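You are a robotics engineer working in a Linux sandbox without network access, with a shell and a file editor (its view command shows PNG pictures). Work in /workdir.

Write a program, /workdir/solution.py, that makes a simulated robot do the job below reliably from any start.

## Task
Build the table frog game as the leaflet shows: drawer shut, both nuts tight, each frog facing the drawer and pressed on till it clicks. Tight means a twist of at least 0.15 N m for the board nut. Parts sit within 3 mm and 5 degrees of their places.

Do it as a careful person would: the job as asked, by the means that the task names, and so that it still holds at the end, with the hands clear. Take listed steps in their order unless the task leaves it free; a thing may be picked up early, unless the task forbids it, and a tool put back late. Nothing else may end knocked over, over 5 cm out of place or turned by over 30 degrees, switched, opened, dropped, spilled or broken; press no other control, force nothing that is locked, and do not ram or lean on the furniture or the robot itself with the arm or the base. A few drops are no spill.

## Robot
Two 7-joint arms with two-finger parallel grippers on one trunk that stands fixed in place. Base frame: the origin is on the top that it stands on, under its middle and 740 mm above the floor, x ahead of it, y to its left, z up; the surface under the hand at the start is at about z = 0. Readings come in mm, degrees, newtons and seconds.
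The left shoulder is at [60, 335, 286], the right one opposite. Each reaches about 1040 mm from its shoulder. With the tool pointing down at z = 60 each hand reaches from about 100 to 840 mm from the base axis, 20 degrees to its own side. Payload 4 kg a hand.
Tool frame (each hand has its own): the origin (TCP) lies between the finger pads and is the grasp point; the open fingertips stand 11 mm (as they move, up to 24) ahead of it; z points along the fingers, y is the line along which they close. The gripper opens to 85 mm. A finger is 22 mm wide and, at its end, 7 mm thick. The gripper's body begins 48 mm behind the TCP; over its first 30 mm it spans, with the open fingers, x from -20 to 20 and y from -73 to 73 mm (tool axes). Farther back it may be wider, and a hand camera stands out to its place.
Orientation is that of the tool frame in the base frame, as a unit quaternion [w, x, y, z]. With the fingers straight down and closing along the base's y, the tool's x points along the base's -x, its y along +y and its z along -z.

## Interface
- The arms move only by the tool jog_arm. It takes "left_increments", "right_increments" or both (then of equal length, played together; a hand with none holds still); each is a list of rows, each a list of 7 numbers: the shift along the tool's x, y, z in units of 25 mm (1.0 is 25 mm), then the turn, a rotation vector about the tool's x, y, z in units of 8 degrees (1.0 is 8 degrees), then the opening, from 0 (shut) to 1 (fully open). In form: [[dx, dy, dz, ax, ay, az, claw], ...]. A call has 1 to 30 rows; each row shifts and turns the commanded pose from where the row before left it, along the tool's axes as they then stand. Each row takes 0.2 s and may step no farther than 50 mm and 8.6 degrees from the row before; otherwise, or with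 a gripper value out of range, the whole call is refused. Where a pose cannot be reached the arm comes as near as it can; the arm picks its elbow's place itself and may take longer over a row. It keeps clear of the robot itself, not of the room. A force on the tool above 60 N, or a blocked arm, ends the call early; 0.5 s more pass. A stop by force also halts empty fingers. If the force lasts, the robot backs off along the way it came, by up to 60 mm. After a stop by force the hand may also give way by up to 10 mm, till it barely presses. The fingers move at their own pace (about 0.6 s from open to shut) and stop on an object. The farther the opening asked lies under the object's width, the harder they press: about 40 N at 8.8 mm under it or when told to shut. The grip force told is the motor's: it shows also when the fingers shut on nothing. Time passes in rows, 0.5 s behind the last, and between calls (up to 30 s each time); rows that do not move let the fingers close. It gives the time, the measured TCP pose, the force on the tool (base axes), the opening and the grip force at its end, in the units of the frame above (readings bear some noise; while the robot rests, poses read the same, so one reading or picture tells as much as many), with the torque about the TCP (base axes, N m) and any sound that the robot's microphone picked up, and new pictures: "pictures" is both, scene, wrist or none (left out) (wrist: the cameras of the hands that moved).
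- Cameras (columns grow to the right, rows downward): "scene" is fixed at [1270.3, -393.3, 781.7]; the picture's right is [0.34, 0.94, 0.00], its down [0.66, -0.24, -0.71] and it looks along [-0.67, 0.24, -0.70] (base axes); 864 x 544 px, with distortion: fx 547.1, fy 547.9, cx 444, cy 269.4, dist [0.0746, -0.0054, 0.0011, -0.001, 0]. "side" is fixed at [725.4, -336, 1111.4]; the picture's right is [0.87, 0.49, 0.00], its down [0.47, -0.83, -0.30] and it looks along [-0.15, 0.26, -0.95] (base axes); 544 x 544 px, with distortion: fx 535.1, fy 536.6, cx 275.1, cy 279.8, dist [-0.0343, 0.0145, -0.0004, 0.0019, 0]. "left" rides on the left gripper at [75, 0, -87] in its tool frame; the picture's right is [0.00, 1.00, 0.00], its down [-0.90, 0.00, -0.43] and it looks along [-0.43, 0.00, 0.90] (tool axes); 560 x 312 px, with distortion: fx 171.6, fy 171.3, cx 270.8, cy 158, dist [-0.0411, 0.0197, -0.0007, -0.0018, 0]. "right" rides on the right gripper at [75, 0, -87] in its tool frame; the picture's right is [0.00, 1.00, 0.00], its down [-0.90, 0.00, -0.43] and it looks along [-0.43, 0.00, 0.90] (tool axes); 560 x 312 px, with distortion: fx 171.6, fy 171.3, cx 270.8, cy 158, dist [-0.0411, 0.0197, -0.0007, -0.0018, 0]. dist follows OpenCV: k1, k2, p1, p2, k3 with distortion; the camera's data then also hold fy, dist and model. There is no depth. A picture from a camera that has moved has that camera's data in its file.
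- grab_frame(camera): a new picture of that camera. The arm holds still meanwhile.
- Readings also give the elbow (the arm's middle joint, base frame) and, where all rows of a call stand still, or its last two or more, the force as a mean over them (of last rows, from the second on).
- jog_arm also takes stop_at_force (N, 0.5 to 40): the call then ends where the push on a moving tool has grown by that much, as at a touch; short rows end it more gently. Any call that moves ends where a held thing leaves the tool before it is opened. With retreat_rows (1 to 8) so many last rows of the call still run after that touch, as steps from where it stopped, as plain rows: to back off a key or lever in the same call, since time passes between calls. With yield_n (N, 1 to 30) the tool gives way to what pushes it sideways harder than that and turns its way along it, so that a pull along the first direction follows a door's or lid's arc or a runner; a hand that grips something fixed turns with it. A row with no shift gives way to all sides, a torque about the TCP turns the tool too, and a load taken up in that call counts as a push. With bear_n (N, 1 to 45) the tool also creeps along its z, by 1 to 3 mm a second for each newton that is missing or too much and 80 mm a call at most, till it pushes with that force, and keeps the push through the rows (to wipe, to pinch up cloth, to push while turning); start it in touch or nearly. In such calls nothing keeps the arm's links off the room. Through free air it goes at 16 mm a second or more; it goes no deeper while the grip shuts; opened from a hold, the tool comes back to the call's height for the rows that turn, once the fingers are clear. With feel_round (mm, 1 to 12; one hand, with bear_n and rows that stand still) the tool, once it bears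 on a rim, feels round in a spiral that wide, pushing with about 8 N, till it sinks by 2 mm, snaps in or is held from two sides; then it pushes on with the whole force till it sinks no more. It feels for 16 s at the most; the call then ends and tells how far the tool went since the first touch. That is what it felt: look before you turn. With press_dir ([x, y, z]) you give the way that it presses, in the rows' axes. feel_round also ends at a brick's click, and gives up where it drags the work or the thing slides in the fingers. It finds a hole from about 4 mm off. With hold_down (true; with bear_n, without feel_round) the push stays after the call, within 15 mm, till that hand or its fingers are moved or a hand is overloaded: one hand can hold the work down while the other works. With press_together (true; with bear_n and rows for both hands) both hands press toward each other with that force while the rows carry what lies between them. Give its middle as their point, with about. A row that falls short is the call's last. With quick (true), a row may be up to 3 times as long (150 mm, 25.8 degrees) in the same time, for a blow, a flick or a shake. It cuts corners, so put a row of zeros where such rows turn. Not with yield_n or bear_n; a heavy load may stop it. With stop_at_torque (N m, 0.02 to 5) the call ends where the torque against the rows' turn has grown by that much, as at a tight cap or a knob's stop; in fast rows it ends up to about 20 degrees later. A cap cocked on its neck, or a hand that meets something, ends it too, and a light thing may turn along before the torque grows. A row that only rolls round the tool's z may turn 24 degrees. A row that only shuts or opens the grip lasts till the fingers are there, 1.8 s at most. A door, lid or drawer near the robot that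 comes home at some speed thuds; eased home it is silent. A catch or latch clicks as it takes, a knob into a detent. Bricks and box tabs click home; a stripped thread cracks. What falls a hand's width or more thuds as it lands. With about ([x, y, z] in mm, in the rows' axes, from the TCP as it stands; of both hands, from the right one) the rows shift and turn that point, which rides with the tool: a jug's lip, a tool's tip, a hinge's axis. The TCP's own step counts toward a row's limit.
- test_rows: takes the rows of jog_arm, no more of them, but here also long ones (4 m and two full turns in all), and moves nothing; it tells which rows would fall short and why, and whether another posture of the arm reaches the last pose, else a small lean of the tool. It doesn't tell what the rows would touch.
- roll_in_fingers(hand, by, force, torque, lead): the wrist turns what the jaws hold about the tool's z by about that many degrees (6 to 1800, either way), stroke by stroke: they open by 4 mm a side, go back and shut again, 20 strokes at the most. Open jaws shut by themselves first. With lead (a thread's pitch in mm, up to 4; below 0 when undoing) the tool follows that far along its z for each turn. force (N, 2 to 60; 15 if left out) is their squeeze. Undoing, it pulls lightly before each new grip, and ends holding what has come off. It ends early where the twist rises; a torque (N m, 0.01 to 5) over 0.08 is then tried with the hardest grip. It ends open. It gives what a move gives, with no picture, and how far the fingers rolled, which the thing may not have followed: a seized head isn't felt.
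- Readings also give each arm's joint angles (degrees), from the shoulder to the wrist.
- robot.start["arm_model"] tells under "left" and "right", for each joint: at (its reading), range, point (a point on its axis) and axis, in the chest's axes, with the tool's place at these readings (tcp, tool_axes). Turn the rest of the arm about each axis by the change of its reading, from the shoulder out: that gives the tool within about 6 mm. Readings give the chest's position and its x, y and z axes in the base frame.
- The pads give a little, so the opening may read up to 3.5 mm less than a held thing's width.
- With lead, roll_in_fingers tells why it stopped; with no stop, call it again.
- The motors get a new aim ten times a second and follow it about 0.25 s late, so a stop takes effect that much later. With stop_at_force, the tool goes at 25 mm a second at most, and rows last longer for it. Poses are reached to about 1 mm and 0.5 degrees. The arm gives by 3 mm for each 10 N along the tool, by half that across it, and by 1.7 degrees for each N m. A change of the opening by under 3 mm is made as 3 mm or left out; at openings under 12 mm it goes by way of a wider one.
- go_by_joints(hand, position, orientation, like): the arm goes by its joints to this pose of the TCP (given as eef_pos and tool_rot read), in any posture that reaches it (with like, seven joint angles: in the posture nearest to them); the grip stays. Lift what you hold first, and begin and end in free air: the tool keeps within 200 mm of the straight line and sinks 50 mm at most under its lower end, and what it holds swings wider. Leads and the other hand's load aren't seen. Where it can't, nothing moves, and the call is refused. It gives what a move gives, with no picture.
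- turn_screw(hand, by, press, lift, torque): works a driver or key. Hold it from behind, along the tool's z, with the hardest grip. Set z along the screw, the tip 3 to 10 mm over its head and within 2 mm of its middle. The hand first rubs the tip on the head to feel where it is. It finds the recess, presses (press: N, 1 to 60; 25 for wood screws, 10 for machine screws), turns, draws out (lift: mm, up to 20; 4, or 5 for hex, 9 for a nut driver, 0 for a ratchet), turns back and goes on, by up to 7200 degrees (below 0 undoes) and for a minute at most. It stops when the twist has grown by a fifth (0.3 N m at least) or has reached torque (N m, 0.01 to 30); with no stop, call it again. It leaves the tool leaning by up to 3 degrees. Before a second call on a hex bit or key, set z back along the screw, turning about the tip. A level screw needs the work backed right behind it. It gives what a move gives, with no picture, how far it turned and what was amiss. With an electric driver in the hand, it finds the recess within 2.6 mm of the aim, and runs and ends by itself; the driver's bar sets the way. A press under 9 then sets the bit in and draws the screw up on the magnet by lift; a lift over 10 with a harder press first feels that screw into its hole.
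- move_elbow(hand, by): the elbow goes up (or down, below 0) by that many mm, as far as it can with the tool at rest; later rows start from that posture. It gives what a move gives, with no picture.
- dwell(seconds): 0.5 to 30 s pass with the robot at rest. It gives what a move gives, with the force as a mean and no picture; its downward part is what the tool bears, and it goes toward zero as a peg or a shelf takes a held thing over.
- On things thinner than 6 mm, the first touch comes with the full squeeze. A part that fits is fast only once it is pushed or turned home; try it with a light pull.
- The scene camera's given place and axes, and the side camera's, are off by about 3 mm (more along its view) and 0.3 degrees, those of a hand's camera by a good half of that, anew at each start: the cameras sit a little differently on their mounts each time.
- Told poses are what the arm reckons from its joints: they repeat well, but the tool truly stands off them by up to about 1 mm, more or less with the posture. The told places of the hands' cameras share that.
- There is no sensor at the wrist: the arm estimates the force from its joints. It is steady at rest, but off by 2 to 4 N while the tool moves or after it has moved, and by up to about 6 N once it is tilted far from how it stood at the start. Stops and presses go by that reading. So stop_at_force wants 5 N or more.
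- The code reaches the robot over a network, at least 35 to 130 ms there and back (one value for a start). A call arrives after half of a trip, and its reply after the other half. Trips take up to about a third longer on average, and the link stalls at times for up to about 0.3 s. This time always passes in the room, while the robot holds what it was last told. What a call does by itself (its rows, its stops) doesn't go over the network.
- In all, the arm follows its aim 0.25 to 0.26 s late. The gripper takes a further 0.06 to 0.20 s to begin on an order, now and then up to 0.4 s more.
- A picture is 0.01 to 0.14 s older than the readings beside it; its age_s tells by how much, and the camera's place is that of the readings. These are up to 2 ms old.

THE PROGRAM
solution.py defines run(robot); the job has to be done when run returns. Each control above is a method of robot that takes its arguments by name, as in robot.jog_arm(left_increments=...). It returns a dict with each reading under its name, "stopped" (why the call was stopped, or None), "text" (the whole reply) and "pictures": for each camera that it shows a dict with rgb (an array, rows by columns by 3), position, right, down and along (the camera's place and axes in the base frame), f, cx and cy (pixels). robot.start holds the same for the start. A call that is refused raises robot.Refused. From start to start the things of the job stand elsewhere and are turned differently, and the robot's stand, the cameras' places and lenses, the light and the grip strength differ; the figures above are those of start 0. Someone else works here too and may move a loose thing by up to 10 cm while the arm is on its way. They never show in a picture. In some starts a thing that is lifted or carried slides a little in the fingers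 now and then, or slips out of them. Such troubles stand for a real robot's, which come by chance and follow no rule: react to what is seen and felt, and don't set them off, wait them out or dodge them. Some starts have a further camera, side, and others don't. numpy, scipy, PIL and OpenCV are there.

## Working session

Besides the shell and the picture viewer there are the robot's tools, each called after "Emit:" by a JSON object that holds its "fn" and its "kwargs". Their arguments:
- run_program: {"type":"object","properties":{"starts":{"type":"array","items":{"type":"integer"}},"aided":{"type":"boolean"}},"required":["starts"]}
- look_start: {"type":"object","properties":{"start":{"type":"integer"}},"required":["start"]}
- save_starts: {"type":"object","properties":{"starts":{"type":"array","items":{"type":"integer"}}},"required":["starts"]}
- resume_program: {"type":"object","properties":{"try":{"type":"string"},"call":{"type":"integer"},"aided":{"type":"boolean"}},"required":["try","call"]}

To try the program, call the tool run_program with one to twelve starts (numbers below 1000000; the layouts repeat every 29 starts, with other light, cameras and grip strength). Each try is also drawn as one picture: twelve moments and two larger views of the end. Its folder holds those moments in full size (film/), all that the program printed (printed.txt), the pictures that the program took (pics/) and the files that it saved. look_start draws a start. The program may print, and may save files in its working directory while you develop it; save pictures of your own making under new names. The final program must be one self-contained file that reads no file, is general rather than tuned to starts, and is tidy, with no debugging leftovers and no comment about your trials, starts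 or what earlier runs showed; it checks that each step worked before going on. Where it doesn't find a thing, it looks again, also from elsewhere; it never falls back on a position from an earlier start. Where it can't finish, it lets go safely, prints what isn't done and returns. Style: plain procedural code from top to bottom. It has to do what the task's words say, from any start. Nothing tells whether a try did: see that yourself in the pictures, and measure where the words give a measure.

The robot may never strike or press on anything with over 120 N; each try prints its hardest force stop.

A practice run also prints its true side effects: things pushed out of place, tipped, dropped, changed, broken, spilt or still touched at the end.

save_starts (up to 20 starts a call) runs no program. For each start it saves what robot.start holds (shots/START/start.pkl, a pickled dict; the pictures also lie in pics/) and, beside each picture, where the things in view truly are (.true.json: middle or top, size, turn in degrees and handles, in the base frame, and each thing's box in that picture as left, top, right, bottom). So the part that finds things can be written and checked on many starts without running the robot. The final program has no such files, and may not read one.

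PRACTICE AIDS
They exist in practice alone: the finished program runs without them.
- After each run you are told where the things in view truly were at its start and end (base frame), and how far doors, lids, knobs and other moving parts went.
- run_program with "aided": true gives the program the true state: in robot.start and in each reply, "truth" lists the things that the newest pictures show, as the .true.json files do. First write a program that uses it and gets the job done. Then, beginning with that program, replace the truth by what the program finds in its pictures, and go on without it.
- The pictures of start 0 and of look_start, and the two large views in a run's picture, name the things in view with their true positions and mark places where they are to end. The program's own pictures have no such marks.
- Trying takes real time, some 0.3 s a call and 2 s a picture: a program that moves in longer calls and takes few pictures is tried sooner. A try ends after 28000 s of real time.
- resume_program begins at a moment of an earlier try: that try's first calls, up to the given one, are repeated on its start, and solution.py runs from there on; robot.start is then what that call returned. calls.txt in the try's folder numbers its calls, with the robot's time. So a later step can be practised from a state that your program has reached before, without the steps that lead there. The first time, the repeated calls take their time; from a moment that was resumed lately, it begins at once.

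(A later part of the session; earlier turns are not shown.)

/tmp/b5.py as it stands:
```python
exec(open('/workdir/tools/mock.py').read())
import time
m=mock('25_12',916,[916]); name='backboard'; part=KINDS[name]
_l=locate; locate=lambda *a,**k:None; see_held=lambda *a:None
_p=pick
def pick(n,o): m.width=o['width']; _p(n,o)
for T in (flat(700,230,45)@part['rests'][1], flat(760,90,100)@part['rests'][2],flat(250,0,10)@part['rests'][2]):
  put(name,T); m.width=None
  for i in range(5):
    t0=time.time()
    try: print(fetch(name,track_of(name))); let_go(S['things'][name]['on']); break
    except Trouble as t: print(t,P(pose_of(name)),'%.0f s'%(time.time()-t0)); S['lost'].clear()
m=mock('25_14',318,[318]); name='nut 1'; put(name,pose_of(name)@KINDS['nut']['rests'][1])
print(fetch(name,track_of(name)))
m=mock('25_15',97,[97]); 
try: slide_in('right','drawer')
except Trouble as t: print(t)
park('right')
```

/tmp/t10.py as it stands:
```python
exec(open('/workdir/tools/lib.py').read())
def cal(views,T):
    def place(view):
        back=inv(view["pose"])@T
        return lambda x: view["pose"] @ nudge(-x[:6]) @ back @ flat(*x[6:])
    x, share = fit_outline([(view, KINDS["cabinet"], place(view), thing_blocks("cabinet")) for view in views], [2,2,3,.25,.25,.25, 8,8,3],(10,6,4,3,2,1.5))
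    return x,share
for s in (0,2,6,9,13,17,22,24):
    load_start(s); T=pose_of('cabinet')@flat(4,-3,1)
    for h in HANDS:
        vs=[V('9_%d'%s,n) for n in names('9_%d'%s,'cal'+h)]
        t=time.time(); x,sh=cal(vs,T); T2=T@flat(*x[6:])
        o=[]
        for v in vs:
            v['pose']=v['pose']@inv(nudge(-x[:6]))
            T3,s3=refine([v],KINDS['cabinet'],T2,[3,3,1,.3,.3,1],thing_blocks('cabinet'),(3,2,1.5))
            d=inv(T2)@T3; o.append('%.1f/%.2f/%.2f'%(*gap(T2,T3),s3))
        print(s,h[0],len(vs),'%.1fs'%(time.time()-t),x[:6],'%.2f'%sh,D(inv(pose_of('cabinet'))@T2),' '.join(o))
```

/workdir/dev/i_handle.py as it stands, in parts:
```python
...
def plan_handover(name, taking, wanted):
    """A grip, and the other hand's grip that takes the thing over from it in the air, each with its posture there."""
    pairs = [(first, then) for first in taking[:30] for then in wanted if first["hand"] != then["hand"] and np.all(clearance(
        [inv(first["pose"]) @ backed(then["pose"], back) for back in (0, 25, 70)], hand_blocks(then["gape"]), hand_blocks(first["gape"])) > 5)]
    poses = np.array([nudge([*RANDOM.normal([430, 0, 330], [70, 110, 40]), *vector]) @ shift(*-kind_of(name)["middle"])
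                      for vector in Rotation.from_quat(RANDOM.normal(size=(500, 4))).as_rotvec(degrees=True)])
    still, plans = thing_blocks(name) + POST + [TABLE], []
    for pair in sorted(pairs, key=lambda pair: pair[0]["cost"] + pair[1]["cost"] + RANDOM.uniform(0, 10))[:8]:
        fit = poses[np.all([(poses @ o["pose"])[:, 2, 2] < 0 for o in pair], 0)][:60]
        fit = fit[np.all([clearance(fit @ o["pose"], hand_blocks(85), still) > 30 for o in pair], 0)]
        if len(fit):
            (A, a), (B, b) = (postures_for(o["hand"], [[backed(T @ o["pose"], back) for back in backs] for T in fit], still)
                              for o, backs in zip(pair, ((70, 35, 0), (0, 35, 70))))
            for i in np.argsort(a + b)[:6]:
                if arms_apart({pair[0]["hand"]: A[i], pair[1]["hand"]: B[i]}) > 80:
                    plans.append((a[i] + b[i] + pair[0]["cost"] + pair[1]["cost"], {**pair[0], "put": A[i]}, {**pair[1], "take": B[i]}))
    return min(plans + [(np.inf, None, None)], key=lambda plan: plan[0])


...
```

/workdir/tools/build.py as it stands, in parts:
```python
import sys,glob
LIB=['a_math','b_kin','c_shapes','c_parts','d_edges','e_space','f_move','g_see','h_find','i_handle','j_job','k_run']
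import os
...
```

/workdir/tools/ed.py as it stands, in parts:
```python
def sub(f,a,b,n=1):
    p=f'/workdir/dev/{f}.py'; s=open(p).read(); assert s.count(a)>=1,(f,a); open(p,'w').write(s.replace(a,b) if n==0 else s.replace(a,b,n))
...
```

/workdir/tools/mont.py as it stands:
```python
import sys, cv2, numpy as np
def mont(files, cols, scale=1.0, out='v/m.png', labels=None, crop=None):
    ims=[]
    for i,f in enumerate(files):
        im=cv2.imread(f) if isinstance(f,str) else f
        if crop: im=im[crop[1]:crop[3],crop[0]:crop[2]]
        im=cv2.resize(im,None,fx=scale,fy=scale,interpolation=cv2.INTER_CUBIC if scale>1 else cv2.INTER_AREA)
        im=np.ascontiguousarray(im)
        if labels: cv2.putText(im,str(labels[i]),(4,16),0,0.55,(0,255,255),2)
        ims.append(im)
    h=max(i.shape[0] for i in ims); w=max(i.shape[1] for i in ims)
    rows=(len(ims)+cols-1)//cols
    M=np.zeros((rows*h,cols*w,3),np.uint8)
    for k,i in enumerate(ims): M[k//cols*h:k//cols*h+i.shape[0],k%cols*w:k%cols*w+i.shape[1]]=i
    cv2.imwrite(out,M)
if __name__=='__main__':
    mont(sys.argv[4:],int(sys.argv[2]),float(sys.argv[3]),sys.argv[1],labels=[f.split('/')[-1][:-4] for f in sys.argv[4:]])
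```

```bash
cd /workdir && cat dev/e_space.py dev/x_dbg.py tools/mock.py tools/lg.sh
```

```text
# ---------------------------------------------------------------- where things are, and the room between them

POST = [block(0, 0, 0, 0, -50, 25, 52), block(-102, 90, -27, 27, 66, 118), rod((8, 0, 100), (-160, 0, 736), 20),
        block(-2000, -250, -2000, 2000, -100, 300)]  # the robot's post, and the room behind it, where no camera looks
TABLE = block(-2000, 2000, -2000, 2000, -100, 0)
UNSEEN = block(150, 2000, -2000, 2000, -100, 275)  # anything may stand in here until the table has been looked over


def tool(hand):
    w, x, y, z = S["now"][hand + "_tool_rot"]
    T = shift(*(S["bias"][hand] + S["now"][hand + "_eef_pos"]))
    T[:3, :3] = Rotation.from_quat([x, y, z, w]).as_matrix()
    return T


def joints(hand):
    return np.array(S["now"][hand + "_joint angles"], float)


def opening_of(hand):
    return float(np.clip(S["now"][hand + "_gripper_width"], 0, 85))


def other(hand):
    return HANDS[hand == "left"]


def kind_of(name):
    return KINDS[S["things"][name]["kind"]]


def pose_of(name):
    """A thing's or a hand's pose in the base frame. A thing's own pose is kept relative to what bears it."""
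    if name is None:
        return np.eye(4)
    if name in HANDS:
        return tool(name)
    return pose_of(S["things"][name]["on"]) @ S["things"][name]["pose"]


def is_found(name):
    return pose_of(name)[2, 3] > -1000


def put(name, T, on=None):
    S["things"][name].update(on=on, pose=inv(pose_of(on)) @ T)


def rides(name, bearer):
    return name == bearer or (name in S["things"] and rides(S["things"][name]["on"], bearer))


def held_by(hand):
    return next((name for name, thing in S["things"].items() if thing["on"] == hand), None)


def blocks_on(bearer):
    """The solids of a thing and of all that it bears, or of what a hand holds, in the bearer's frame."""
    back = inv(pose_of(bearer))
    return [b for name in S["things"] if rides(name, bearer) for b in placed(back @ pose_of(name), kind_of(name)["blocks"])]


def thing_blocks(*without):
    return [b for name in S["things"] if not any(rides(name, w) for w in without)
            for b in placed(pose_of(name), kind_of(name)["blocks"])]


def column(hand):
    x, y, z = S["arm"][hand]["points"][1]
    return rod((x, y, 0), (x, y, z), 56)


def arm_blocks(hand, q):
    points, _, T = forward(hand, q)
    return [rod(points[0, 1], points[0, 3], 58), rod(points[0, 3], points[0, 5], 52)] + placed(T[0], hand_blocks(85))


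def robot_blocks(hand):
    """What of the robot is in a hand's way: the post and the other arm."""
    return POST + [column(other(hand))] + arm_blocks(other(hand), joints(other(hand)))


def clearance(poses, moving, still, horizon=40.0):
    """For each pose of the moving solids, how far they keep from the still ones at least (up to the horizon)."""
    poses = np.reshape(poses, (-1, 4, 4))
    room = np.full(len(poses), horizon)
    if not len(moving) or not len(still):
        return room
    (frames, half, radius), (still_frames, still_half, still_radius) = ([*map(np.array, zip(*b))] for b in (moving, still))
    frames = poses[:, None] @ frames
    offset = (frames[:, :, :3, 3] @ still_frames[:, :3, :3].transpose(1, 0, 2).reshape(3, -1)).reshape(len(poses), len(half), -1, 3)
    offset -= (still_frames[:, None, :3, 3] @ still_frames[:, :3, :3])[:, 0]
    outside = np.maximum(np.abs(offset) - still_half, 0)
    span = (np.linalg.norm(half, axis=1) + radius)[:, None] + still_radius + horizon
    i, a, b = np.nonzero(np.einsum("...i,...i", outside, outside) < span ** 2)
    # The gap of two boxes is at least their gap along any axis: try their faces, their edges and the nearest way.
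    R = still_frames[b, :3, :3].transpose(0, 2, 1) @ frames[i, a, :3, :3]
    centre, half, still_half = offset[i, a, b], half[a], still_half[b]
    point = centre
    for _ in range(3):
        local = np.einsum("pi,pij->pj", np.clip(point, -still_half, still_half) - centre, R)
        point = centre + np.einsum("pij,pj->pi", R, np.clip(local, -half, half))
    edges = R.transpose(0, 2, 1)
    axes = unit(np.concatenate([np.broadcast_to(np.eye(3), R.shape), edges, *(np.cross(e, edges) for e in np.eye(3)),
                                (point - np.clip(point, -still_half, still_half))[:, None]], 1))
    gaps = np.abs(axes @ centre[..., None]) - np.abs(axes) @ still_half[..., None] - np.abs(axes @ R) @ half[..., None]
    gaps = np.where(np.abs(axes).sum(2) > 0.9, gaps[..., 0], -1e3)
    np.minimum.at(room, i, gaps.max(1) - radius[a] - still_radius[b])
    return room


def arm_clearance(hand, Q, still):
    """How far the upper arm and the forearm keep from the solids, and the hand from its own upper arm."""
    points, axes, T = forward(hand, Q)
    room = np.full(len(T), np.inf)
    for joint, radius, solids in ((1, 62, still), (3, 58, still + [column(hand)])):
        frames = np.tile(np.eye(4), (len(T), 1, 1))
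        z = unit(points[:, joint + 2] - points[:, joint])
        x = unit(np.cross(axes[:, joint], z))
        frames[:, :3] = np.stack([x, np.cross(z, x), z, points[:, joint]], 2)
        length = np.linalg.norm(points[0, joint + 2] - points[0, joint])
        room = np.minimum(room, clearance(frames, [rod((0, 0, 0), (0, 0, length), radius)], solids))
        if joint == 1:
            own = clearance(inv(frames) @ T, hand_blocks(85)[10:], [rod((0, 0, 0), (0, 0, length), radius)])
            room = np.minimum(room, own)
    return room


def posture_cost(hand, Q):
    """Low for an elbow that stands high, a wrist that isn't turned over and joints far from their limits."""
    elbow = forward(hand, Q)[0][:, 3]
    return (np.maximum(0, 25 - joint_room(hand, Q)) + 0.06 * (700 - elbow[:, 2]) + 0.06 * np.abs(Q[:, [2, 4]]).sum(1)
            + 0.05 * np.maximum(0, np.abs(elbow[:, 1]) - 450) + 0.02 * np.abs(Q - joints(hand)).max(1))


def postures_for(hand, paths, still):
    """For each path (a few tool poses), the best posture at its last pose from which the arm can follow it all.

    Returns the postures and their costs, which are infinite where there is none."""
    paths = np.array(paths)
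    best, cost = np.zeros((len(paths), 7)), np.full(len(paths), np.inf)
    index, Q = postures(hand, paths[:, 0])
    worst = np.zeros(len(index))
    for step in range(paths.shape[1]):
        if len(index):
            Q, arrived = follow(hand, Q, paths[index, step], 5 if step else 0)
            room = arm_clearance(hand, Q, still)
            worst = np.maximum(worst, posture_cost(hand, Q) + 0.5 * np.maximum(0, 25 - room))
            keep = arrived & (joint_room(hand, Q) > 3) & (room > 2)
            index, Q, worst = index[keep], Q[keep], worst[keep]
    for i in np.argsort(-worst):
        best[index[i]], cost[index[i]] = Q[i], worst[i]
    return best, cost


def route(hand, goal):
    """Postures that lead the arm, and what it holds, clear of everything to the goal posture; or None.

    A tree of free ways grows from either end, upward first and then at random, until the two meet."""
    still = thing_blocks(hand) + robot_blocks(hand) + [S["ground"]]
    moving = hand_blocks(opening_of(hand)) + blocks_on(hand)
    roots = np.array([joints(hand), goal])
    ends = forward(hand, roots)[2]
    heavy = held_by(hand) and kind_of(held_by(hand))["cell"] > 5.5
    lowest = ends[:, 2, 2].max() + (0.25 if heavy else 0.6)

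    def room(Q):
        T = forward(hand, Q)[2]
        free = np.minimum(clearance(T, moving, still + [column(hand)]), arm_clearance(hand, Q, still) + 10)
        return np.where((T[:, 2, 2] < lowest) & (joint_room(hand, Q) > 1), free, -100)

    def free_share(a, b):
        for pitch in (8, 1.5):
            Q = np.linspace(a, b, int(np.abs(b - a).max() / pitch) + 2)
            away = np.linalg.norm(forward(hand, Q)[2][:, None, :3, 3] - ends[:, :3, 3], axis=2)
            free = room(Q) > np.minimum((margins + 0.15 * away).min(1), margin)
            if not free.all():
                return (free.argmin() - 1) / (len(Q) - 1)
        return 1

    def nearest(tree, q):
        return sorted(tree, key=lambda path: np.linalg.norm((path[-1] - q) * [1, 1, 0.7, 0.8, 0.4, 0.4, 0.2]))

    margins = np.minimum(room(roots) - 3, 25)
    trees = [[[root]] for root in roots]
    for i in range(900):
        mine, theirs, margin = trees[i % 2], trees[1 - i % 2], max(10, 25 - i / 20)
        q = mine[-1 if i < 8 else RANDOM.integers(len(mine))][-1]
        if i < 8 or RANDOM.random() < 0.5:
            step = np.array([0, 0, 0, 90.0 * (i > 1)]) if i < 8 else RANDOM.normal([0, 0, 0, 50], [90, 90, 40, 70])
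            T = forward(hand, q)[2][0]
            target = follow(hand, q, shift(*step[[0, 1, 3]]) @ T @ turn("z", step[2]), 6)[0][0]
        else:
            target = q + RANDOM.random() * (theirs[RANDOM.integers(len(theirs))][-1] - q) + RANDOM.normal(0, 18, 7)
        path = nearest(mine, target)[0]
        share = free_share(path[-1], target)
        if share < 1:
            target = path[-1] + 0.8 * share * (target - path[-1])
            if share <= 0 or free_share(path[-1], target) < 1:
                continue
        mine.append(path + [target])
        for rest in nearest(theirs, target)[:4 if i < 8 else 1]:
            if free_share(target, rest[-1]) == 1:
                path, way = (mine[-1] + rest[::-1])[::-1 if i % 2 else 1], []
                while len(path) > 1:
                    path = path[next(j for j in range(len(path) - 1, 0, -1) if j == 1 or free_share(path[0], path[j]) == 1):]
                    way.append(path[0])
                S['tries'] = i
                return way
    return None


import pickle, time, sys, os
np.set_printoptions(precision=2, suppress=True, linewidth=170)
def P(T):
    return '[%.1f %.1f %.1f | yaw %.1f tilt %.1f]' % (*T[:3, 3], yaw_of(T), np.degrees(np.arccos(min(1, abs(T[2, 2])))))
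def D(T):
    return '[%.2f %.2f %.2f | %.2f %.2f %.2f]' % (*T[:3, 3], *rotvec(T))
def DBG(*a):
    line = '%6.1f c%d ' % (S['now'].get('t', 0), S.get('calls', 0)) + ' '.join(str(x) for x in a)
    if S.get('log'): open('log.txt', 'a').write(line + '\n')
    else: print(line)
TRUE_KIND = {'frog game cabinet': 'cabinet', 'lane drawer': 'drawer', 'lane divider': 'divider', 'painted backboard': 'backboard', 'hole board': 'board', 'mill wheel': 'wheel', 'board nut': 'nut', 'big brass frog': 'big frog', 'small brass frog': 'small frog', 'leaflet': 'leaflet', 'board holder': 'holder'}
def things_from_truth(truth):
    S['things'] = {}
    count = {}
    for t in truth:
        k = TRUE_KIND[t['name']]; count[k] = count.get(k, 0) + 1
        name = k + ' %d' % count[k] if k in ('divider', 'nut', 'small frog') else k
        T = flat(*t['centre'][:2], t['yaw'], 10 if k in ('divider', 'backboard') else 0)
        S['things'][name] = {'kind': k, 'on': None, 'pose': T, 'true': t}
    if 'holder' not in S['things']:
        S['things']['holder'] = {'kind': 'holder', 'on': None, 'pose': pose_of('backboard') @ shift(0, -50, -10)}
CENTRE = {'cabinet': (0, 0, 40), 'backboard': (0, 0, 64), 'divider': (0, 0, 15.5), 'drawer': (0, 0, 19), 'board': (0, 0, 18.5), 'wheel': (0, 0, 12.7), 'nut': (0, 0, 6.5), 'big frog': (0, -1.7, 28), 'small frog': (0, -1.2, 21.5), 'holder': (0, 0, 11)}
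def ERR(name, T):
    kind = S['things'][name]['kind']; c = apply(T, CENTRE.get(kind, (0, 0, 0)))
    ts = [t for t in S.get('truth', []) if TRUE_KIND.get(t['name']) == kind]
    if not ts: return ''
    t = min(ts, key=lambda t: np.linalg.norm(c - t['centre']))
    e = c - t['centre']; dy = (yaw_of(T) - t['yaw'] + KINDS[kind]['symmetry'] / 2) % KINDS[kind]['symmetry'] - KINDS[kind]['symmetry'] / 2
    dt = np.degrees(np.arccos(np.clip(T[2, 2], -1, 1))) - t['tilt']
    return 'ERR%s %.1f %.1f %.1f y%.1f t%.1f' % ('!' if np.abs(e).max() > 2.5 or (kind not in ('nut',) and t['tilt'] < 20 and abs(dy) > 3) else '', *e, dy, dt)
def save_view(name, view):
    pickle.dump({k: v for k, v in view.items() if k != 'soft'}, open(name + '.pkl', 'wb'))
class Spy:
    """counts calls and logs stops"""
    def __init__(self, robot): self.robot = robot; self.Refused = robot.Refused; self.start = robot.start
    def __getattr__(self, name):
        def f(**k):
            S['calls'] = S.get('calls', 0) + 1
            try: r = getattr(self.robot, name)(**k)
            except self.Refused as e:
                S['calls'] -= 1; DBG('    REFUSED', name, e, {a: np.round(b, 1) for a, b in k.items() if 'increments' not in a and a != 'hand'}, 'from', joints(k['hand']) if 'hand' in k else ''); raise
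            if r.get('truth'): S['truth'] = r['truth']
            extra = [l for l in r.get('text', '').split('\n') if l and not l.startswith(('left_', 'right_', 't:', 'chest', 'stops so far')) and 'joints allow' not in l] if name != 'grab_frame' else []
            if r.get('stopped') or extra: DBG('    <%s>' % name, {a: b for a, b in k.items() if 'increments' not in a and a not in ('position', 'orientation', 'like')}, ' / '.join(extra).replace('the force on the tool changed by as much as was asked', 'touch').replace("; the commanded pose now lies on the row's line, as far along as the tool got", '')[:600])
            return r
        return f
_look = look
def look(camera):
    v = _look(camera)
    S['pics'] = S.get('pics', 0) + 1
    if S.get('log'):
        w = {k: x for k, x in v.items() if k not in ('soft',)}; w['things'] = {n: dict(t) for n, t in S['things'].items()}; w['poses'] = {n: pose_of(n) for n in S['things']}; w['S'] = {k: x for k, x in S.items() if k not in ('robot', 'now', 'ground')}; w['now'] = {k: x for k, x in S['now'].items() if k not in ('pictures', 'truth', 'arm_model')}
        pickle.dump(w, open('v%04d.pkl' % S['calls'], 'wb'))
    return v
def checkpoint(name):
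    pickle.dump({k: v for k, v in S.items() if k not in ('robot', 'now', 'ground')}, open('ck_%s.pkl' % name.replace(' ', '_'), 'wb'))
    DBG('== checkpoint', name, 'cpu %.0f' % time.process_time(), 'pics', S.get('pics'))
def dev_begin(robot, ck=None):
    if ck:
        d = pickle.load(open(ck, 'rb')); S.update(d.get('S', d)); S.update(robot=Spy(robot), now=robot.start, ground=TABLE)
        robot.start.setdefault('pictures', {}); robot.start['pictures'] = dict.fromkeys(['scene'])
    else: begin(Spy(robot))
    S['log'] = True


def true_report():
    truth = {}
    for camera in ('scene', 'side', 'left', 'right'):
        try: r = S['robot'].robot.grab_frame(camera=camera)
        except Exception as e: continue
        for t in r.get('truth') or []: truth[t['name'], tuple(t['centre'])] = t
    pickle.dump(list(truth.values()), open('truth_end.pkl', 'wb'))
exec(open('/workdir/tools/lib.py').read())
class Mock:
    """kinematic stand-in; pictures come from a list of stored views"""
    class Refused(Exception): pass
    def __init__(s,views): s.views=views; s.start={'pictures':{}}; s.n=0; s.width=None
    def setq(s,h,q):
        T=forward(h,q)[2][0]; x,y,z,w=Rotation.from_matrix(T[:3,:3]).as_quat()
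        S['now']={**S['now'],h+'_joint angles':q,h+'_eef_pos':T[:3,3]-S['bias'][h],h+'_tool_rot':[w,x,y,z],'stopped':None,h+'_ft_force':[0,0,0],h+'_grip_force':0}
        return S['now']
    def go_by_joints(s,hand,like,**k): return s.setq(hand,np.array(like))
    def jog_arm(s,**k):
        for h in HANDS:
            if h+'_increments' in k:
                q=joints(h); T=tool(h)
                for r in k[h+'_increments']:
                    assert np.linalg.norm(r[:3])*25<=50 and np.linalg.norm(r[3:6])*8<=8.6,r
                    T=T@nudge([*np.multiply(r[:3],25),*np.multiply(r[3:6],8)]); q=follow(h,q,T,6)[0][0]
                s.setq(h,q)
                if r[6]>0 or not held_by(h): S['now'][h+'_gripper_width']=r[6]*85 if r[6]>0 else s.width or 0
        return S['now']
    def roll_in_fingers(s,**k): return {**S['now'],'stopped':'twist'}
def mock(run,c,calls):
    restore(run,c); views=[V(run,'v%04d'%c) for c in calls]; m=Mock(views); S['robot']=m
    def lk(cam): m.n+=1; return views[m.n%len(views)]
    globals()['look']=lk; return m
#!/bin/bash
# lg.sh run start from_pattern [nlines]
f=/workdir/runs/$(printf %03d $1)_start$2/log.txt
n=$(grep -n -m1 -- "$3" $f | cut -d: -f1)
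sed -n "${n:-1},\$p" $f | head -${4:-60} | cut -c1-${5:-190}
```

```bash
cd /workdir && cat > /tmp/e1.py <<'EOF'
exec(open('/workdir/tools/ed.py').read())
sub('e_space',"if not len(moving) or not len(still):","if not (len(moving) and len(still) and len(poses)):")
sub('i_handle',"[:, 2, 2] < 0 for o in pair], 0)][:60]","[:, 2, 2] < 0.25 for o in pair], 0)][:60]")
EOF
cat tools/ed.py; python3 /tmp/e1.py; head -30 tools/lib.py; time python3 /tmp/b5.py 2>&1 | cut -c1-200
```

```text
def sub(f,a,b,n=1):
    p=f'/workdir/dev/{f}.py'; s=open(p).read(); assert s.count(a)>=1,(f,a); open(p,'w').write(s.replace(a,b) if n==0 else s.replace(a,b,n))
def redef(f,name,text):
    import re
    p=f'/workdir/dev/{f}.py'; s=open(p).read(); m=re.search(r'^def %s\(.*?(?=\n\n\n|\Z)'%name,s,re.S|re.M); assert m,(f,name)
    tail=s[m.end():]; open(p,'w').write(s[:m.start()]+text.strip('\n')+(tail if tail else '\n') if text.strip() else s[:m.start()]+tail.lstrip('\n'))
import sys,pickle,glob,os,json
sys.path.insert(0,'/workdir/tools')
from mont import mont
import build as builder
exec(compile(builder.source('x_dbg'),'/tmp/lib_src.py','exec')); open('/tmp/lib_src.py','w').write(builder.source('x_dbg'))
class Fake:
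    class Refused(Exception): pass
def true_things(s):
    out={}
    for f in sorted(glob.glob(f'/workdir/shots/{s}/pics/*.true.json')):
        for t in json.load(open(f))['things']: out[(t['name'],tuple(t['centre']))]=t
    return list(out.values())
def load_start(s):
    r=Fake(); r.start=pickle.load(open(f'/workdir/shots/{s}/start.pkl','rb')); begin(r); things_from_truth(true_things(s)); return r
def rundir(run):
    a=str(run).split('_'); return glob.glob('/workdir/runs/%03d_start%s'%(int(a[0]),a[1] if len(a)>1 else '*'))[0]
def V(run,n):
    v=pickle.load(open(rundir(run)+f'/{n}.pkl','rb')); v['soft']=cv2.GaussianBlur(np.float32(v['rgb']),(0,0),0.6); return v
def names(run,pre): return [os.path.basename(f)[:-4] for f in sorted(glob.glob(rundir(run)+f'/{pre}*.pkl'))]
def draw(v,items=(),s=2,crop=None,pad=25,blocks=()):
    im=cv2.resize(v['rgb'][...,::-1],None,fx=s,fy=s,interpolation=cv2.INTER_CUBIC); allp=[]
    for it in items:
        part,T=it[:2]
        p,a=visible_outline(v,part,T,it[2] if len(it)>2 else ())
        if not len(p): continue
        uv=project(v,apply(T,p))[0]; allp.append(uv)
        for q in uv: cv2.circle(im,(int((q[0]+.5)*s*16-8),int((q[1]+.5)*s*16-8)),14,(255,0,255),-1,cv2.LINE_AA,4)
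    for fr,hf,r in blocks:
        hf=hf+r; o=cage(-hf[0],hf[0],-hf[1],hf[1],-hf[2],hf[2],1.5); uv,d=project(v,apply(fr,o[:,:3]))
        for q in uv[d>10]: cv2.circle(im,(int((q[0]+.5)*s),int((q[1]+.5)*s)),0,(0,255,0),-1)
2697.0 c916 fetch backboard 10 0 []
2697.0 c916 drag backboard [ -20. -100.    0.] 6 [745.3 184.7 4.0 | yaw 45.0 tilt 90.0] [696.1 227.9 23.7 | yaw -0.0 tilt 15.0] [0, 0, 0]
2697.0 c916   dragged [676.1 127.9 23.7 | yaw -0.0 tilt 15.0] [0, 0, 0]
the backboard had to be drawn into the open [725.3 84.7 4.0 | yaw 45.0 tilt 90.0] 4 s
2697.0 c916 fetch backboard 10 0 []
2697.0 c916 raise [725.3 84.7 0.0 | yaw 135.0 tilt 0.0] 128 right 0 0
2697.0 c916   at the edge [0.00 -0.00 -8.00 | -0.00 0.00 -0.00] [0, 0, 0]
2697.0 c916   at the edge [-0.00 0.00 -8.00 | -0.00 0.00 -0.00] [0, 0, 0]
2697.0 c916   pinched [-26.00 0.00 -8.00 | 0.00 0.00 -0.00] [0, 0, 0]
2697.0 c916   raised 15 [-0.00 0.00 0.00 | -0.00 0.00 -0.00] [0, 0, 0]
2697.0 c916   raised 30 [0.00 0.00 -0.00 | -0.00 -0.00 0.00] [0, 0, 0]
2697.0 c916   raised 45 [0.00 0.00 0.00 | -0.00 0.00 -0.00] [0, 0, 0]
2697.0 c916   raised 60 [0.00 -0.00 -0.00 | 0.00 0.00 0.00] [0, 0, 0]
2697.0 c916   raised 75 [0.00 -0.00 0.00 | -0.00 0.00 0.00] [0, 0, 0]
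2697.0 c916   raised 90 [0.00 -0.00 -0.00 | -0.00 0.00 -0.00] [0, 0, 0]
the backboard had to be stood up [733.7 76.3 0.0 | yaw 45.0 tilt 0.0] 2 s
2697.0 c916 fetch backboard 10 4 ['53', '54', '66']
2697.0 c916 pick backboard ('backboard', 'right', 2) 53 [733.7 76.3 0.0 | yaw 45.0 tilt 0.0] [707.1 49.6 118.4 | yaw -135.0 tilt 30.0]
2697.0 c916   grasp [0.00 0.00 0.00 | 0.00 0.00 0.00] opening 8.0 of 8 0
right
2697.0 c916 fetch backboard 10 0 []
2697.0 c916 drag backboard [-20.  80.   0.] 5 [697.0 78.9 4.0 | yaw 100.0 tilt 90.0] [755.1 85.0 22.2 | yaw 30.0 tilt 30.0] [0, 0, 0]
2697.0 c916   dragged [735.1 165.0 22.2 | yaw 30.0 tilt 30.0] [0, 0, 0]
the backboard had to be drawn into the open [677.0 158.9 4.0 | yaw 100.0 tilt 90.0] 2 s
2697.0 c916 fetch backboard 10 0 []
2697.0 c916 raise [755.6 81.4 0.0 | yaw 100.0 tilt 0.0] 180 right 0 0
2697.0 c916   at the edge [-0.00 -0.00 -8.00 | 0.00 0.00 0.00] [0, 0, 0]
2697.0 c916   at the edge [0.00 0.00 -8.00 | 0.00 -0.00 -0.00] [0, 0, 0]
2697.0 c916   pinched [-26.00 0.00 -8.00 | 0.00 -0.00 0.00] [0, 0, 0]
2697.0 c916   raised 15 [0.00 -0.00 -0.00 | -0.00 -0.00 0.00] [0, 0, 0]
2697.0 c916   raised 30 [0.00 -0.00 -0.00 | 0.00 -0.00 -0.00] [0, 0, 0]
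2697.0 c916   raised 45 [-0.00 0.00 0.00 | 0.00 0.00 -0.00] [0, 0, 0]
2697.0 c916   raised 60 [-0.00 -0.00 -0.00 | 0.00 -0.00 0.00] [0, 0, 0]
2697.0 c916   raised 75 [-0.00 0.00 0.00 | 0.00 -0.00 -0.00] [0, 0, 0]
2697.0 c916   raised 90 [-0.00 0.00 -0.00 | -0.00 -0.00 -0.00] [0, 0, 0]
the backboard had to be stood up [694.7 58.4 90.0 | yaw 147.3 tilt 90.0] 4 s
2697.0 c916 fetch backboard 10 0 []
2697.0 c916 handover backboard ('backboard', 'right', 86) ('backboard', 'left', 3)
2697.0 c916 pick backboard ('backboard', 'right', 86) 27 [694.7 58.4 90.0 | yaw 147.3 tilt 90.0] [706.8 60.6 179.4 | yaw 10.0 tilt 30.0]
2697.0 c916   grasp [-0.00 -0.00 0.00 | 0.00 -0.00 -0.00] opening 8.0 of 8 0
2697.0 c916 pick backboard ('backboard', 'left', 3) 14 [445.3 -36.6 358.7 | yaw -105.6 tilt 52.5] [416.6 37.1 454.5 | yaw -105.6 tilt 52.5]
2697.0 c916   grasp [0.00 0.00 0.00 | -0.00 -0.00 0.00] opening 8.0 of 8 0
2697.0 c916 fetch backboard 10 1 ['14']
left
2697.0 c916 fetch backboard 10 0 []
2697.0 c916 raise [238.9 63.0 0.0 | yaw -80.0 tilt 0.0] 128 left 0 50
2697.0 c916   at the edge [0.00 0.00 -8.00 | 0.00 -0.00 -0.00] [0, 0, 0]
2697.0 c916   at the edge [0.00 -0.00 -8.00 | -0.00 0.00 -0.00] [0, 0, 0]
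2697.0 c916   pinched [-26.00 0.00 -8.00 | -0.00 0.00 -0.00] [0, 0, 0]
2697.0 c916   raised 15 [0.00 0.00 0.00 | -0.00 0.00 0.00] [0, 0, 0]
2697.0 c916   raised 30 [0.00 0.00 0.00 | -0.00 0.00 -0.00] [0, 0, 0]
2697.0 c916   raised 45 [0.00 -0.00 0.00 | -0.00 -0.00 -0.00] [0, 0, 0]
2697.0 c916   raised 60 [0.00 -0.00 -0.00 | 0.00 -0.00 0.00] [0, 0, 0]
2697.0 c916   raised 75 [-0.00 -0.00 0.00 | -0.00 0.00 0.00] [0, 0, 0]
2697.0 c916   raised 90 [0.00 -0.00 -0.00 | 0.00 -0.00 0.00] [0, 0, 0]
the backboard had to be stood up [236.8 74.8 0.0 | yaw 10.0 tilt 0.0] 2 s
2697.0 c916 fetch backboard 10 10 ['20', '28', '36']
2697.0 c916 pick backboard ('backboard', 'right', 3) 20 [236.8 74.8 0.0 | yaw 10.0 tilt 0.0] [266.3 80.1 120.5 | yaw 10.0 tilt 0.0]
2697.0 c916   grasp [0.00 0.00 0.00 | 0.00 0.00 0.00] opening 8.0 of 8 0
right
 859.4 c318 fetch nut 1 24 0 []
 859.4 c318 handover nut 1 ('nut 1', 'left', 35) ('nut 1', 'right', 129)
 859.4 c318 pick nut 1 ('nut 1', 'left', 35) 8 [248.0 -30.8 12.9 | yaw 0.0 tilt 0.0] [248.0 -30.8 25.5 | yaw 150.0 tilt 0.0]
 859.4 c318   grasp [-0.00 -0.00 -0.00 | 0.00 -0.00 0.00] opening 25.5 of 25.5 0
 859.4 c318 pick nut 1 ('nut 1', 'right', 129) 17 [559.4 -71.7 387.1 | yaw 150.8 tilt 87.8] [549.9 -96.0 388.1 | yaw 161.1 tilt 87.8]
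 859.4 c318   grasp [0.00 0.00 -0.00 | -0.00 -0.00 0.00] opening 25.5 of 25.5 0
 859.4 c318 fetch nut 1 24 1 ['18']
right
 295.9 c97   watch True [-1.15 332.00 123.49 | 124.82 -0.27 0.51]
 295.9 c97   witness 0.57 [0.49 0.11 -0.92 | 0.01 -0.02 -0.05]
 295.9 c97   aim [0.52 -0.16 55.34 | -0.34 0.41 0.21]
 295.9 c97   witness 0.27 [0.46 4.16 0.38 | 0.01 0.01 0.10]
 295.9 c97   aim [-0.00 0.00 -0.00 | 0.00 0.00 -0.00]
 295.9 c97   witness 0.27 [0.46 4.16 0.38 | 0.01 0.01 0.10]
 295.9 c97   aim [-3.94 0.03 13.00 | 0.00 0.00 -5.00]
 295.9 c97   witness 0.14 [-0.20 1.81 0.14 | 0.00 -0.00 0.01]
 295.9 c97   aim [-0.00 0.00 -0.00 | -0.00 0.00 0.00]
 295.9 c97   witness 0.16 [-2.12 -3.05 0.29 | 0.01 -0.00 0.01]
 295.9 c97   slid [-0.00 0.00 -0.00 | 0.00 0.00 0.00] [0, 0, 0]
 295.9 c97   witness 0.15 [-2.69 -1.01 -2.14 | -0.01 -0.01 0.11]
 295.9 c97   slid [0.00 0.00 -0.00 | -0.00 -0.00 0.00] [0, 0, 0]
 295.9 c97   no way [  12.9    44.5     1.85   90.26   -2.07   45.28 -126.84] [-25.99  -6.06   0.76  89.6    0.08  96.45  -3.25]
 295.9 c97   back out 0.9999999999996589 (np.int64(7), np.int64(11)) 3.616303222537212
real	0m32.305s
user	0m31.782s
sys	0m0.155s
```

```bash
cd /workdir && cat dev/t10.py; cat tools/build.py; sed -n 30,60p tools/lib.py; tools/lg.sh 25 12 'DROPPING backboard' 40 170; ls runs; df -h . | tail -1
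```

```text
def run(robot):
    dev_begin(robot)
    survey(); checkpoint('survey')
    for name, step in (('backboard', lower_in), ('small frog 1', fit_frog), ('big frog', fit_frog), ('small frog 2', fit_frog)):
        for _ in range(3):
            try:
                get_ready(name); step(name); checkpoint(name); break
            except Trouble as t: DBG('TROUBLE', name, t)
    true_report()
import sys,glob
LIB=['a_math','b_kin','c_shapes','c_parts','d_edges','e_space','f_move','g_see','h_find','i_handle','j_job','k_run']
import os
def source(*tails):
    return ''.join(open(f'/workdir/dev/{f}.py').read() for f in LIB+list(tails) if os.path.exists(f'/workdir/dev/{f}.py'))
if __name__=='__main__':
    open('/workdir/solution.py','w').write(source(*sys.argv[1:]))
        for q in uv[d>10]: cv2.circle(im,(int((q[0]+.5)*s),int((q[1]+.5)*s)),0,(0,255,0),-1)
    if isinstance(crop,str) and allp:
        a=np.vstack(allp); crop=[*np.maximum(a.min(0)-pad,0).astype(int),*(a.max(0)+pad).astype(int)]
    if crop is not None and not isinstance(crop,str): im=im[int(max(0,crop[1])*s):int(crop[3]*s),int(max(0,crop[0])*s):int(crop[2]*s)]
    return im

def restore(run,c):
    have=[int(n[1:]) for n in names(run,'v0')+names(run,'v1')]; c=max(h for h in have if h<=c)
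    v=V(run,'v%04d'%c); S.update(v['S']); S['ground']=TABLE; S['log']=False
    if 'now' in v: S['now']=v['now']; return v
    S['now']={'t':0}
    for h in HANDS:
        side=1 if h=='left' else -1; T=v['tool'] if h==v['camera'] else flat(300, 450 * side, 180 + 30 * side, 430) @ DOWN
        x,y,z,w=Rotation.from_matrix(T[:3,:3]).as_quat()
        S['now'].update({h+'_eef_pos':T[:3,3]-S['bias'][h],h+'_tool_rot':[w,x,y,z],h+'_gripper_width':S['things'][held_by(h)]['grip']['width'] if held_by(h) else 85, h+'_joint angles':np.zeros(7)})
        if held_by(h): q=follow(h,S['things'][held_by(h)]['grip']['take'],T,10)[0][0]
        else: q=postures_for(h,[[T]],[TABLE])[0][0]
        S['now'][h+'_joint angles']=q
    return v
  40.7 c19   leaflet 19.7 0.54 [352.1 287.7 0.8 | yaw 1.8 tilt 0.1]
  40.7 c19   far cabinet 0.86 0.65 [483.0 -13.0 1.5 | yaw -0.3 tilt 0.1]
  40.7 c19   far holder 0.94 0.71 [703.0 -70.7 0.1 | yaw -18.4 tilt 0.1]
  40.7 c19   far drawer 1.01 0.65 [935.1 31.0 0.5 | yaw -27.0 tilt 0.0]
  40.7 c19   far board 0.90 0.61 [288.9 48.1 0.0 | yaw -84.8 tilt 0.0]
  85.5 c27   mount right [-0.06 2.35 -0.83 | -0.19 0.15 0.03] [481.2 -13.1 1.5 | yaw -0.2 tilt 0.1] 0.92
 120.2 c36   mount left [0.49 1.05 -2.52 | -0.12 -0.25 -0.11] [482.2 -13.3 1.5 | yaw -0.3 tilt 0.1] 0.94
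 120.2 c36   far wheel 0.90 0.58 [540.0 -199.9 0.1 | yaw 42.5 tilt 0.0]
 136.8 c41   near wheel 1.05 0.64 [538.0 -201.9 0.2 | yaw 45.0 tilt 0.0]
 136.8 c41   far big frog 0.83 0.53 [119.1 108.3 25.7 | yaw 147.4 tilt 76.7]
 155.2 c46   near big frog 1.14 0.75 [113.9 105.6 25.0 | yaw 145.7 tilt 78.0]
 155.2 c46   far small frog 1 0.93 0.61 [446.8 -155.0 18.3 | yaw 104.3 tilt 77.8]
 176.5 c51   near small frog 1 1.14 0.74 [447.1 -155.8 18.9 | yaw 104.2 tilt 77.4]
 176.5 c51   far small frog 2 0.95 0.61 [261.5 -289.2 18.5 | yaw -94.7 tilt 77.9]
 202.7 c57   near small frog 2 1.04 0.66 [262.4 -287.8 18.8 | yaw -95.6 tilt 77.3]
 202.7 c57   far nut 1 0.95 0.72 [154.5 -11.1 0.4 | yaw 0.0 tilt 0.0]
 227.1 c64   near nut 1 1.27 0.89 [154.9 -10.4 0.4 | yaw -0.0 tilt 0.0]
 227.1 c64   far nut 2 1.18 0.89 [185.7 -165.8 0.9 | yaw -0.0 tilt 0.0]
 249.8 c71   near nut 2 0.98 0.65 [186.4 -164.5 0.0 | yaw 0.0 tilt 0.0]
 249.8 c71 == checkpoint survey cpu 45 pics 28
 249.8 c71 workplace [475.0 -50.0 0.0 | yaw -30.0 tilt 0.0] move ['small frog 1'] ['54']
 249.8 c71 stopover small frog 1 [289.7 -99.0 18.2 | yaw 128.2 tilt 77.7]
 249.8 c71 pick small frog 1 ('small frog 1', 'right', 81) 18 [447.1 -155.8 18.9 | yaw 104.2 tilt 77.4] [444.3 -154.5 33.6 | yaw -24.9 tilt 21.4]
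 269.9 c76   locate small frog 1 0.83 [-0.43 -0.01 0.23 | -0.33 0.02 0.31] others 0.75 1 ERR -0.6 1.0 0.0 y0.5 t0.6
 276.0 c80   grasp [0.23 0.36 -0.20 | -0.06 0.06 -0.04] opening 31.3 of 32 45.5
 279.0 c83   held small frog 1 0.81 [0.24 -0.04 -1.16 | -0.06 -1.15 -0.18] 1 ERR -0.8 1.5 1.4 y-1.8 t-0.5
 282.8 c86   held small frog 1 0.77 [0.48 -0.07 -1.48 | 0.24 -1.30 0.58] 1 ERR 0.4 0.9 1.4 y-2.1 t-0.9
 284.6 c88     <jog_arm> {'stop_at_force': 7} stopped in row 6 (right hand): touch
 286.7 c88   set down small frog 1 [1.20 -1.06 -0.76 | 0.12 -0.04 0.24] [1.4, -0.1, -0.6]
 289.3 c91   locate small frog 1 0.73 [0.57 0.30 0.82 | 0.62 -0.58 -0.22] others 0.68 1 ERR -0.8 1.3 0.1 y1.0 t0.7
 289.3 c91 workplace [475.0 -50.0 0.0 | yaw -30.0 tilt 0.0] move [] ['29']
 289.3 c91 fetch cabinet 18 16 ['25', '30', '32']
 289.3 c91 pick cabinet ('cabinet', 'right', 5) 25 [482.2 -13.3 1.5 | yaw -0.3 tilt 0.1] [482.6 49.6 76.8 | yaw -0.3 tilt 0.1]
 301.4 c95   locate cabinet 0.92 [-0.56 0.31 -0.02 | -0.04 0.07 0.09]  1 ERR -0.3 1.0 1.5 y-0.2 t0.1
 306.9 c99   grasp [-0.20 -0.26 -0.74 | -0.16 0.21 -0.22] opening 23.9 of 24 46.2
 310.1 c102   held cabinet 0.79 [-0.60 0.47 -2.48 | 1.83 0.11 -0.32] 1 ERR! -0.8 0.9 2.6 y0.6 t1.6
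 312.6 c104   held cabinet 0.79 [-0.58 0.49 -2.42 | 1.72 -0.11 -0.39] 1 ERR! -0.8 1.3 2.9 y0.6 t0.8
 314.4 c105 DROPPING cabinet [474.6 -49.4 30.1 | yaw -30.0 tilt 0.5]
 317.6 c107 TROUBLE the cabinet slipped out of the fingers
 340.1 c114   best cabinet [('1.21 0.92', '[472.8 -50.7 1.1 | yaw -30.3 tilt 0.1]'), ('0.89 0.56', '[464.6 -64.5 0.6 | yaw -30.4 tilt 0.2]')] ERR -1.3 1.3 1.1 y-0.3 t0.1
003_start0
004_start0
005_start6
006_start17
006_start9
007_start20
008_start27
009_start0
009_start13
009_start17
009_start2
009_start22
009_start24
009_start6
009_start9
010_start0
010_start2
010_start22
010_start24
010_start6
010_start9
011_start0
011_start20
011_start25
011_start4
012_start0
013_start0
014_start0
014_start20
014_start25
014_start4
015_start20
016_start20
017_start20
018_start20
019_start20
020_start0
020_start2
020_start20
020_start3
020_start4
020_start6
020_start7
020_start9
021_start0
021_start2
021_start20
021_start3
021_start4
021_start7
022_start0
022_start2
022_start20
022_start3
022_start4
022_start7
023_start0
023_start1
023_start2
023_start4
023_start5
023_start6
023_start8
023_start9
024_start10
024_start11
024_start12
024_start13
024_start14
024_start15
025_start10
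025_start11
025_start12
025_start13
025_start14
025_start15
/dev/vda        252G  6.4G   75G   8% /
```

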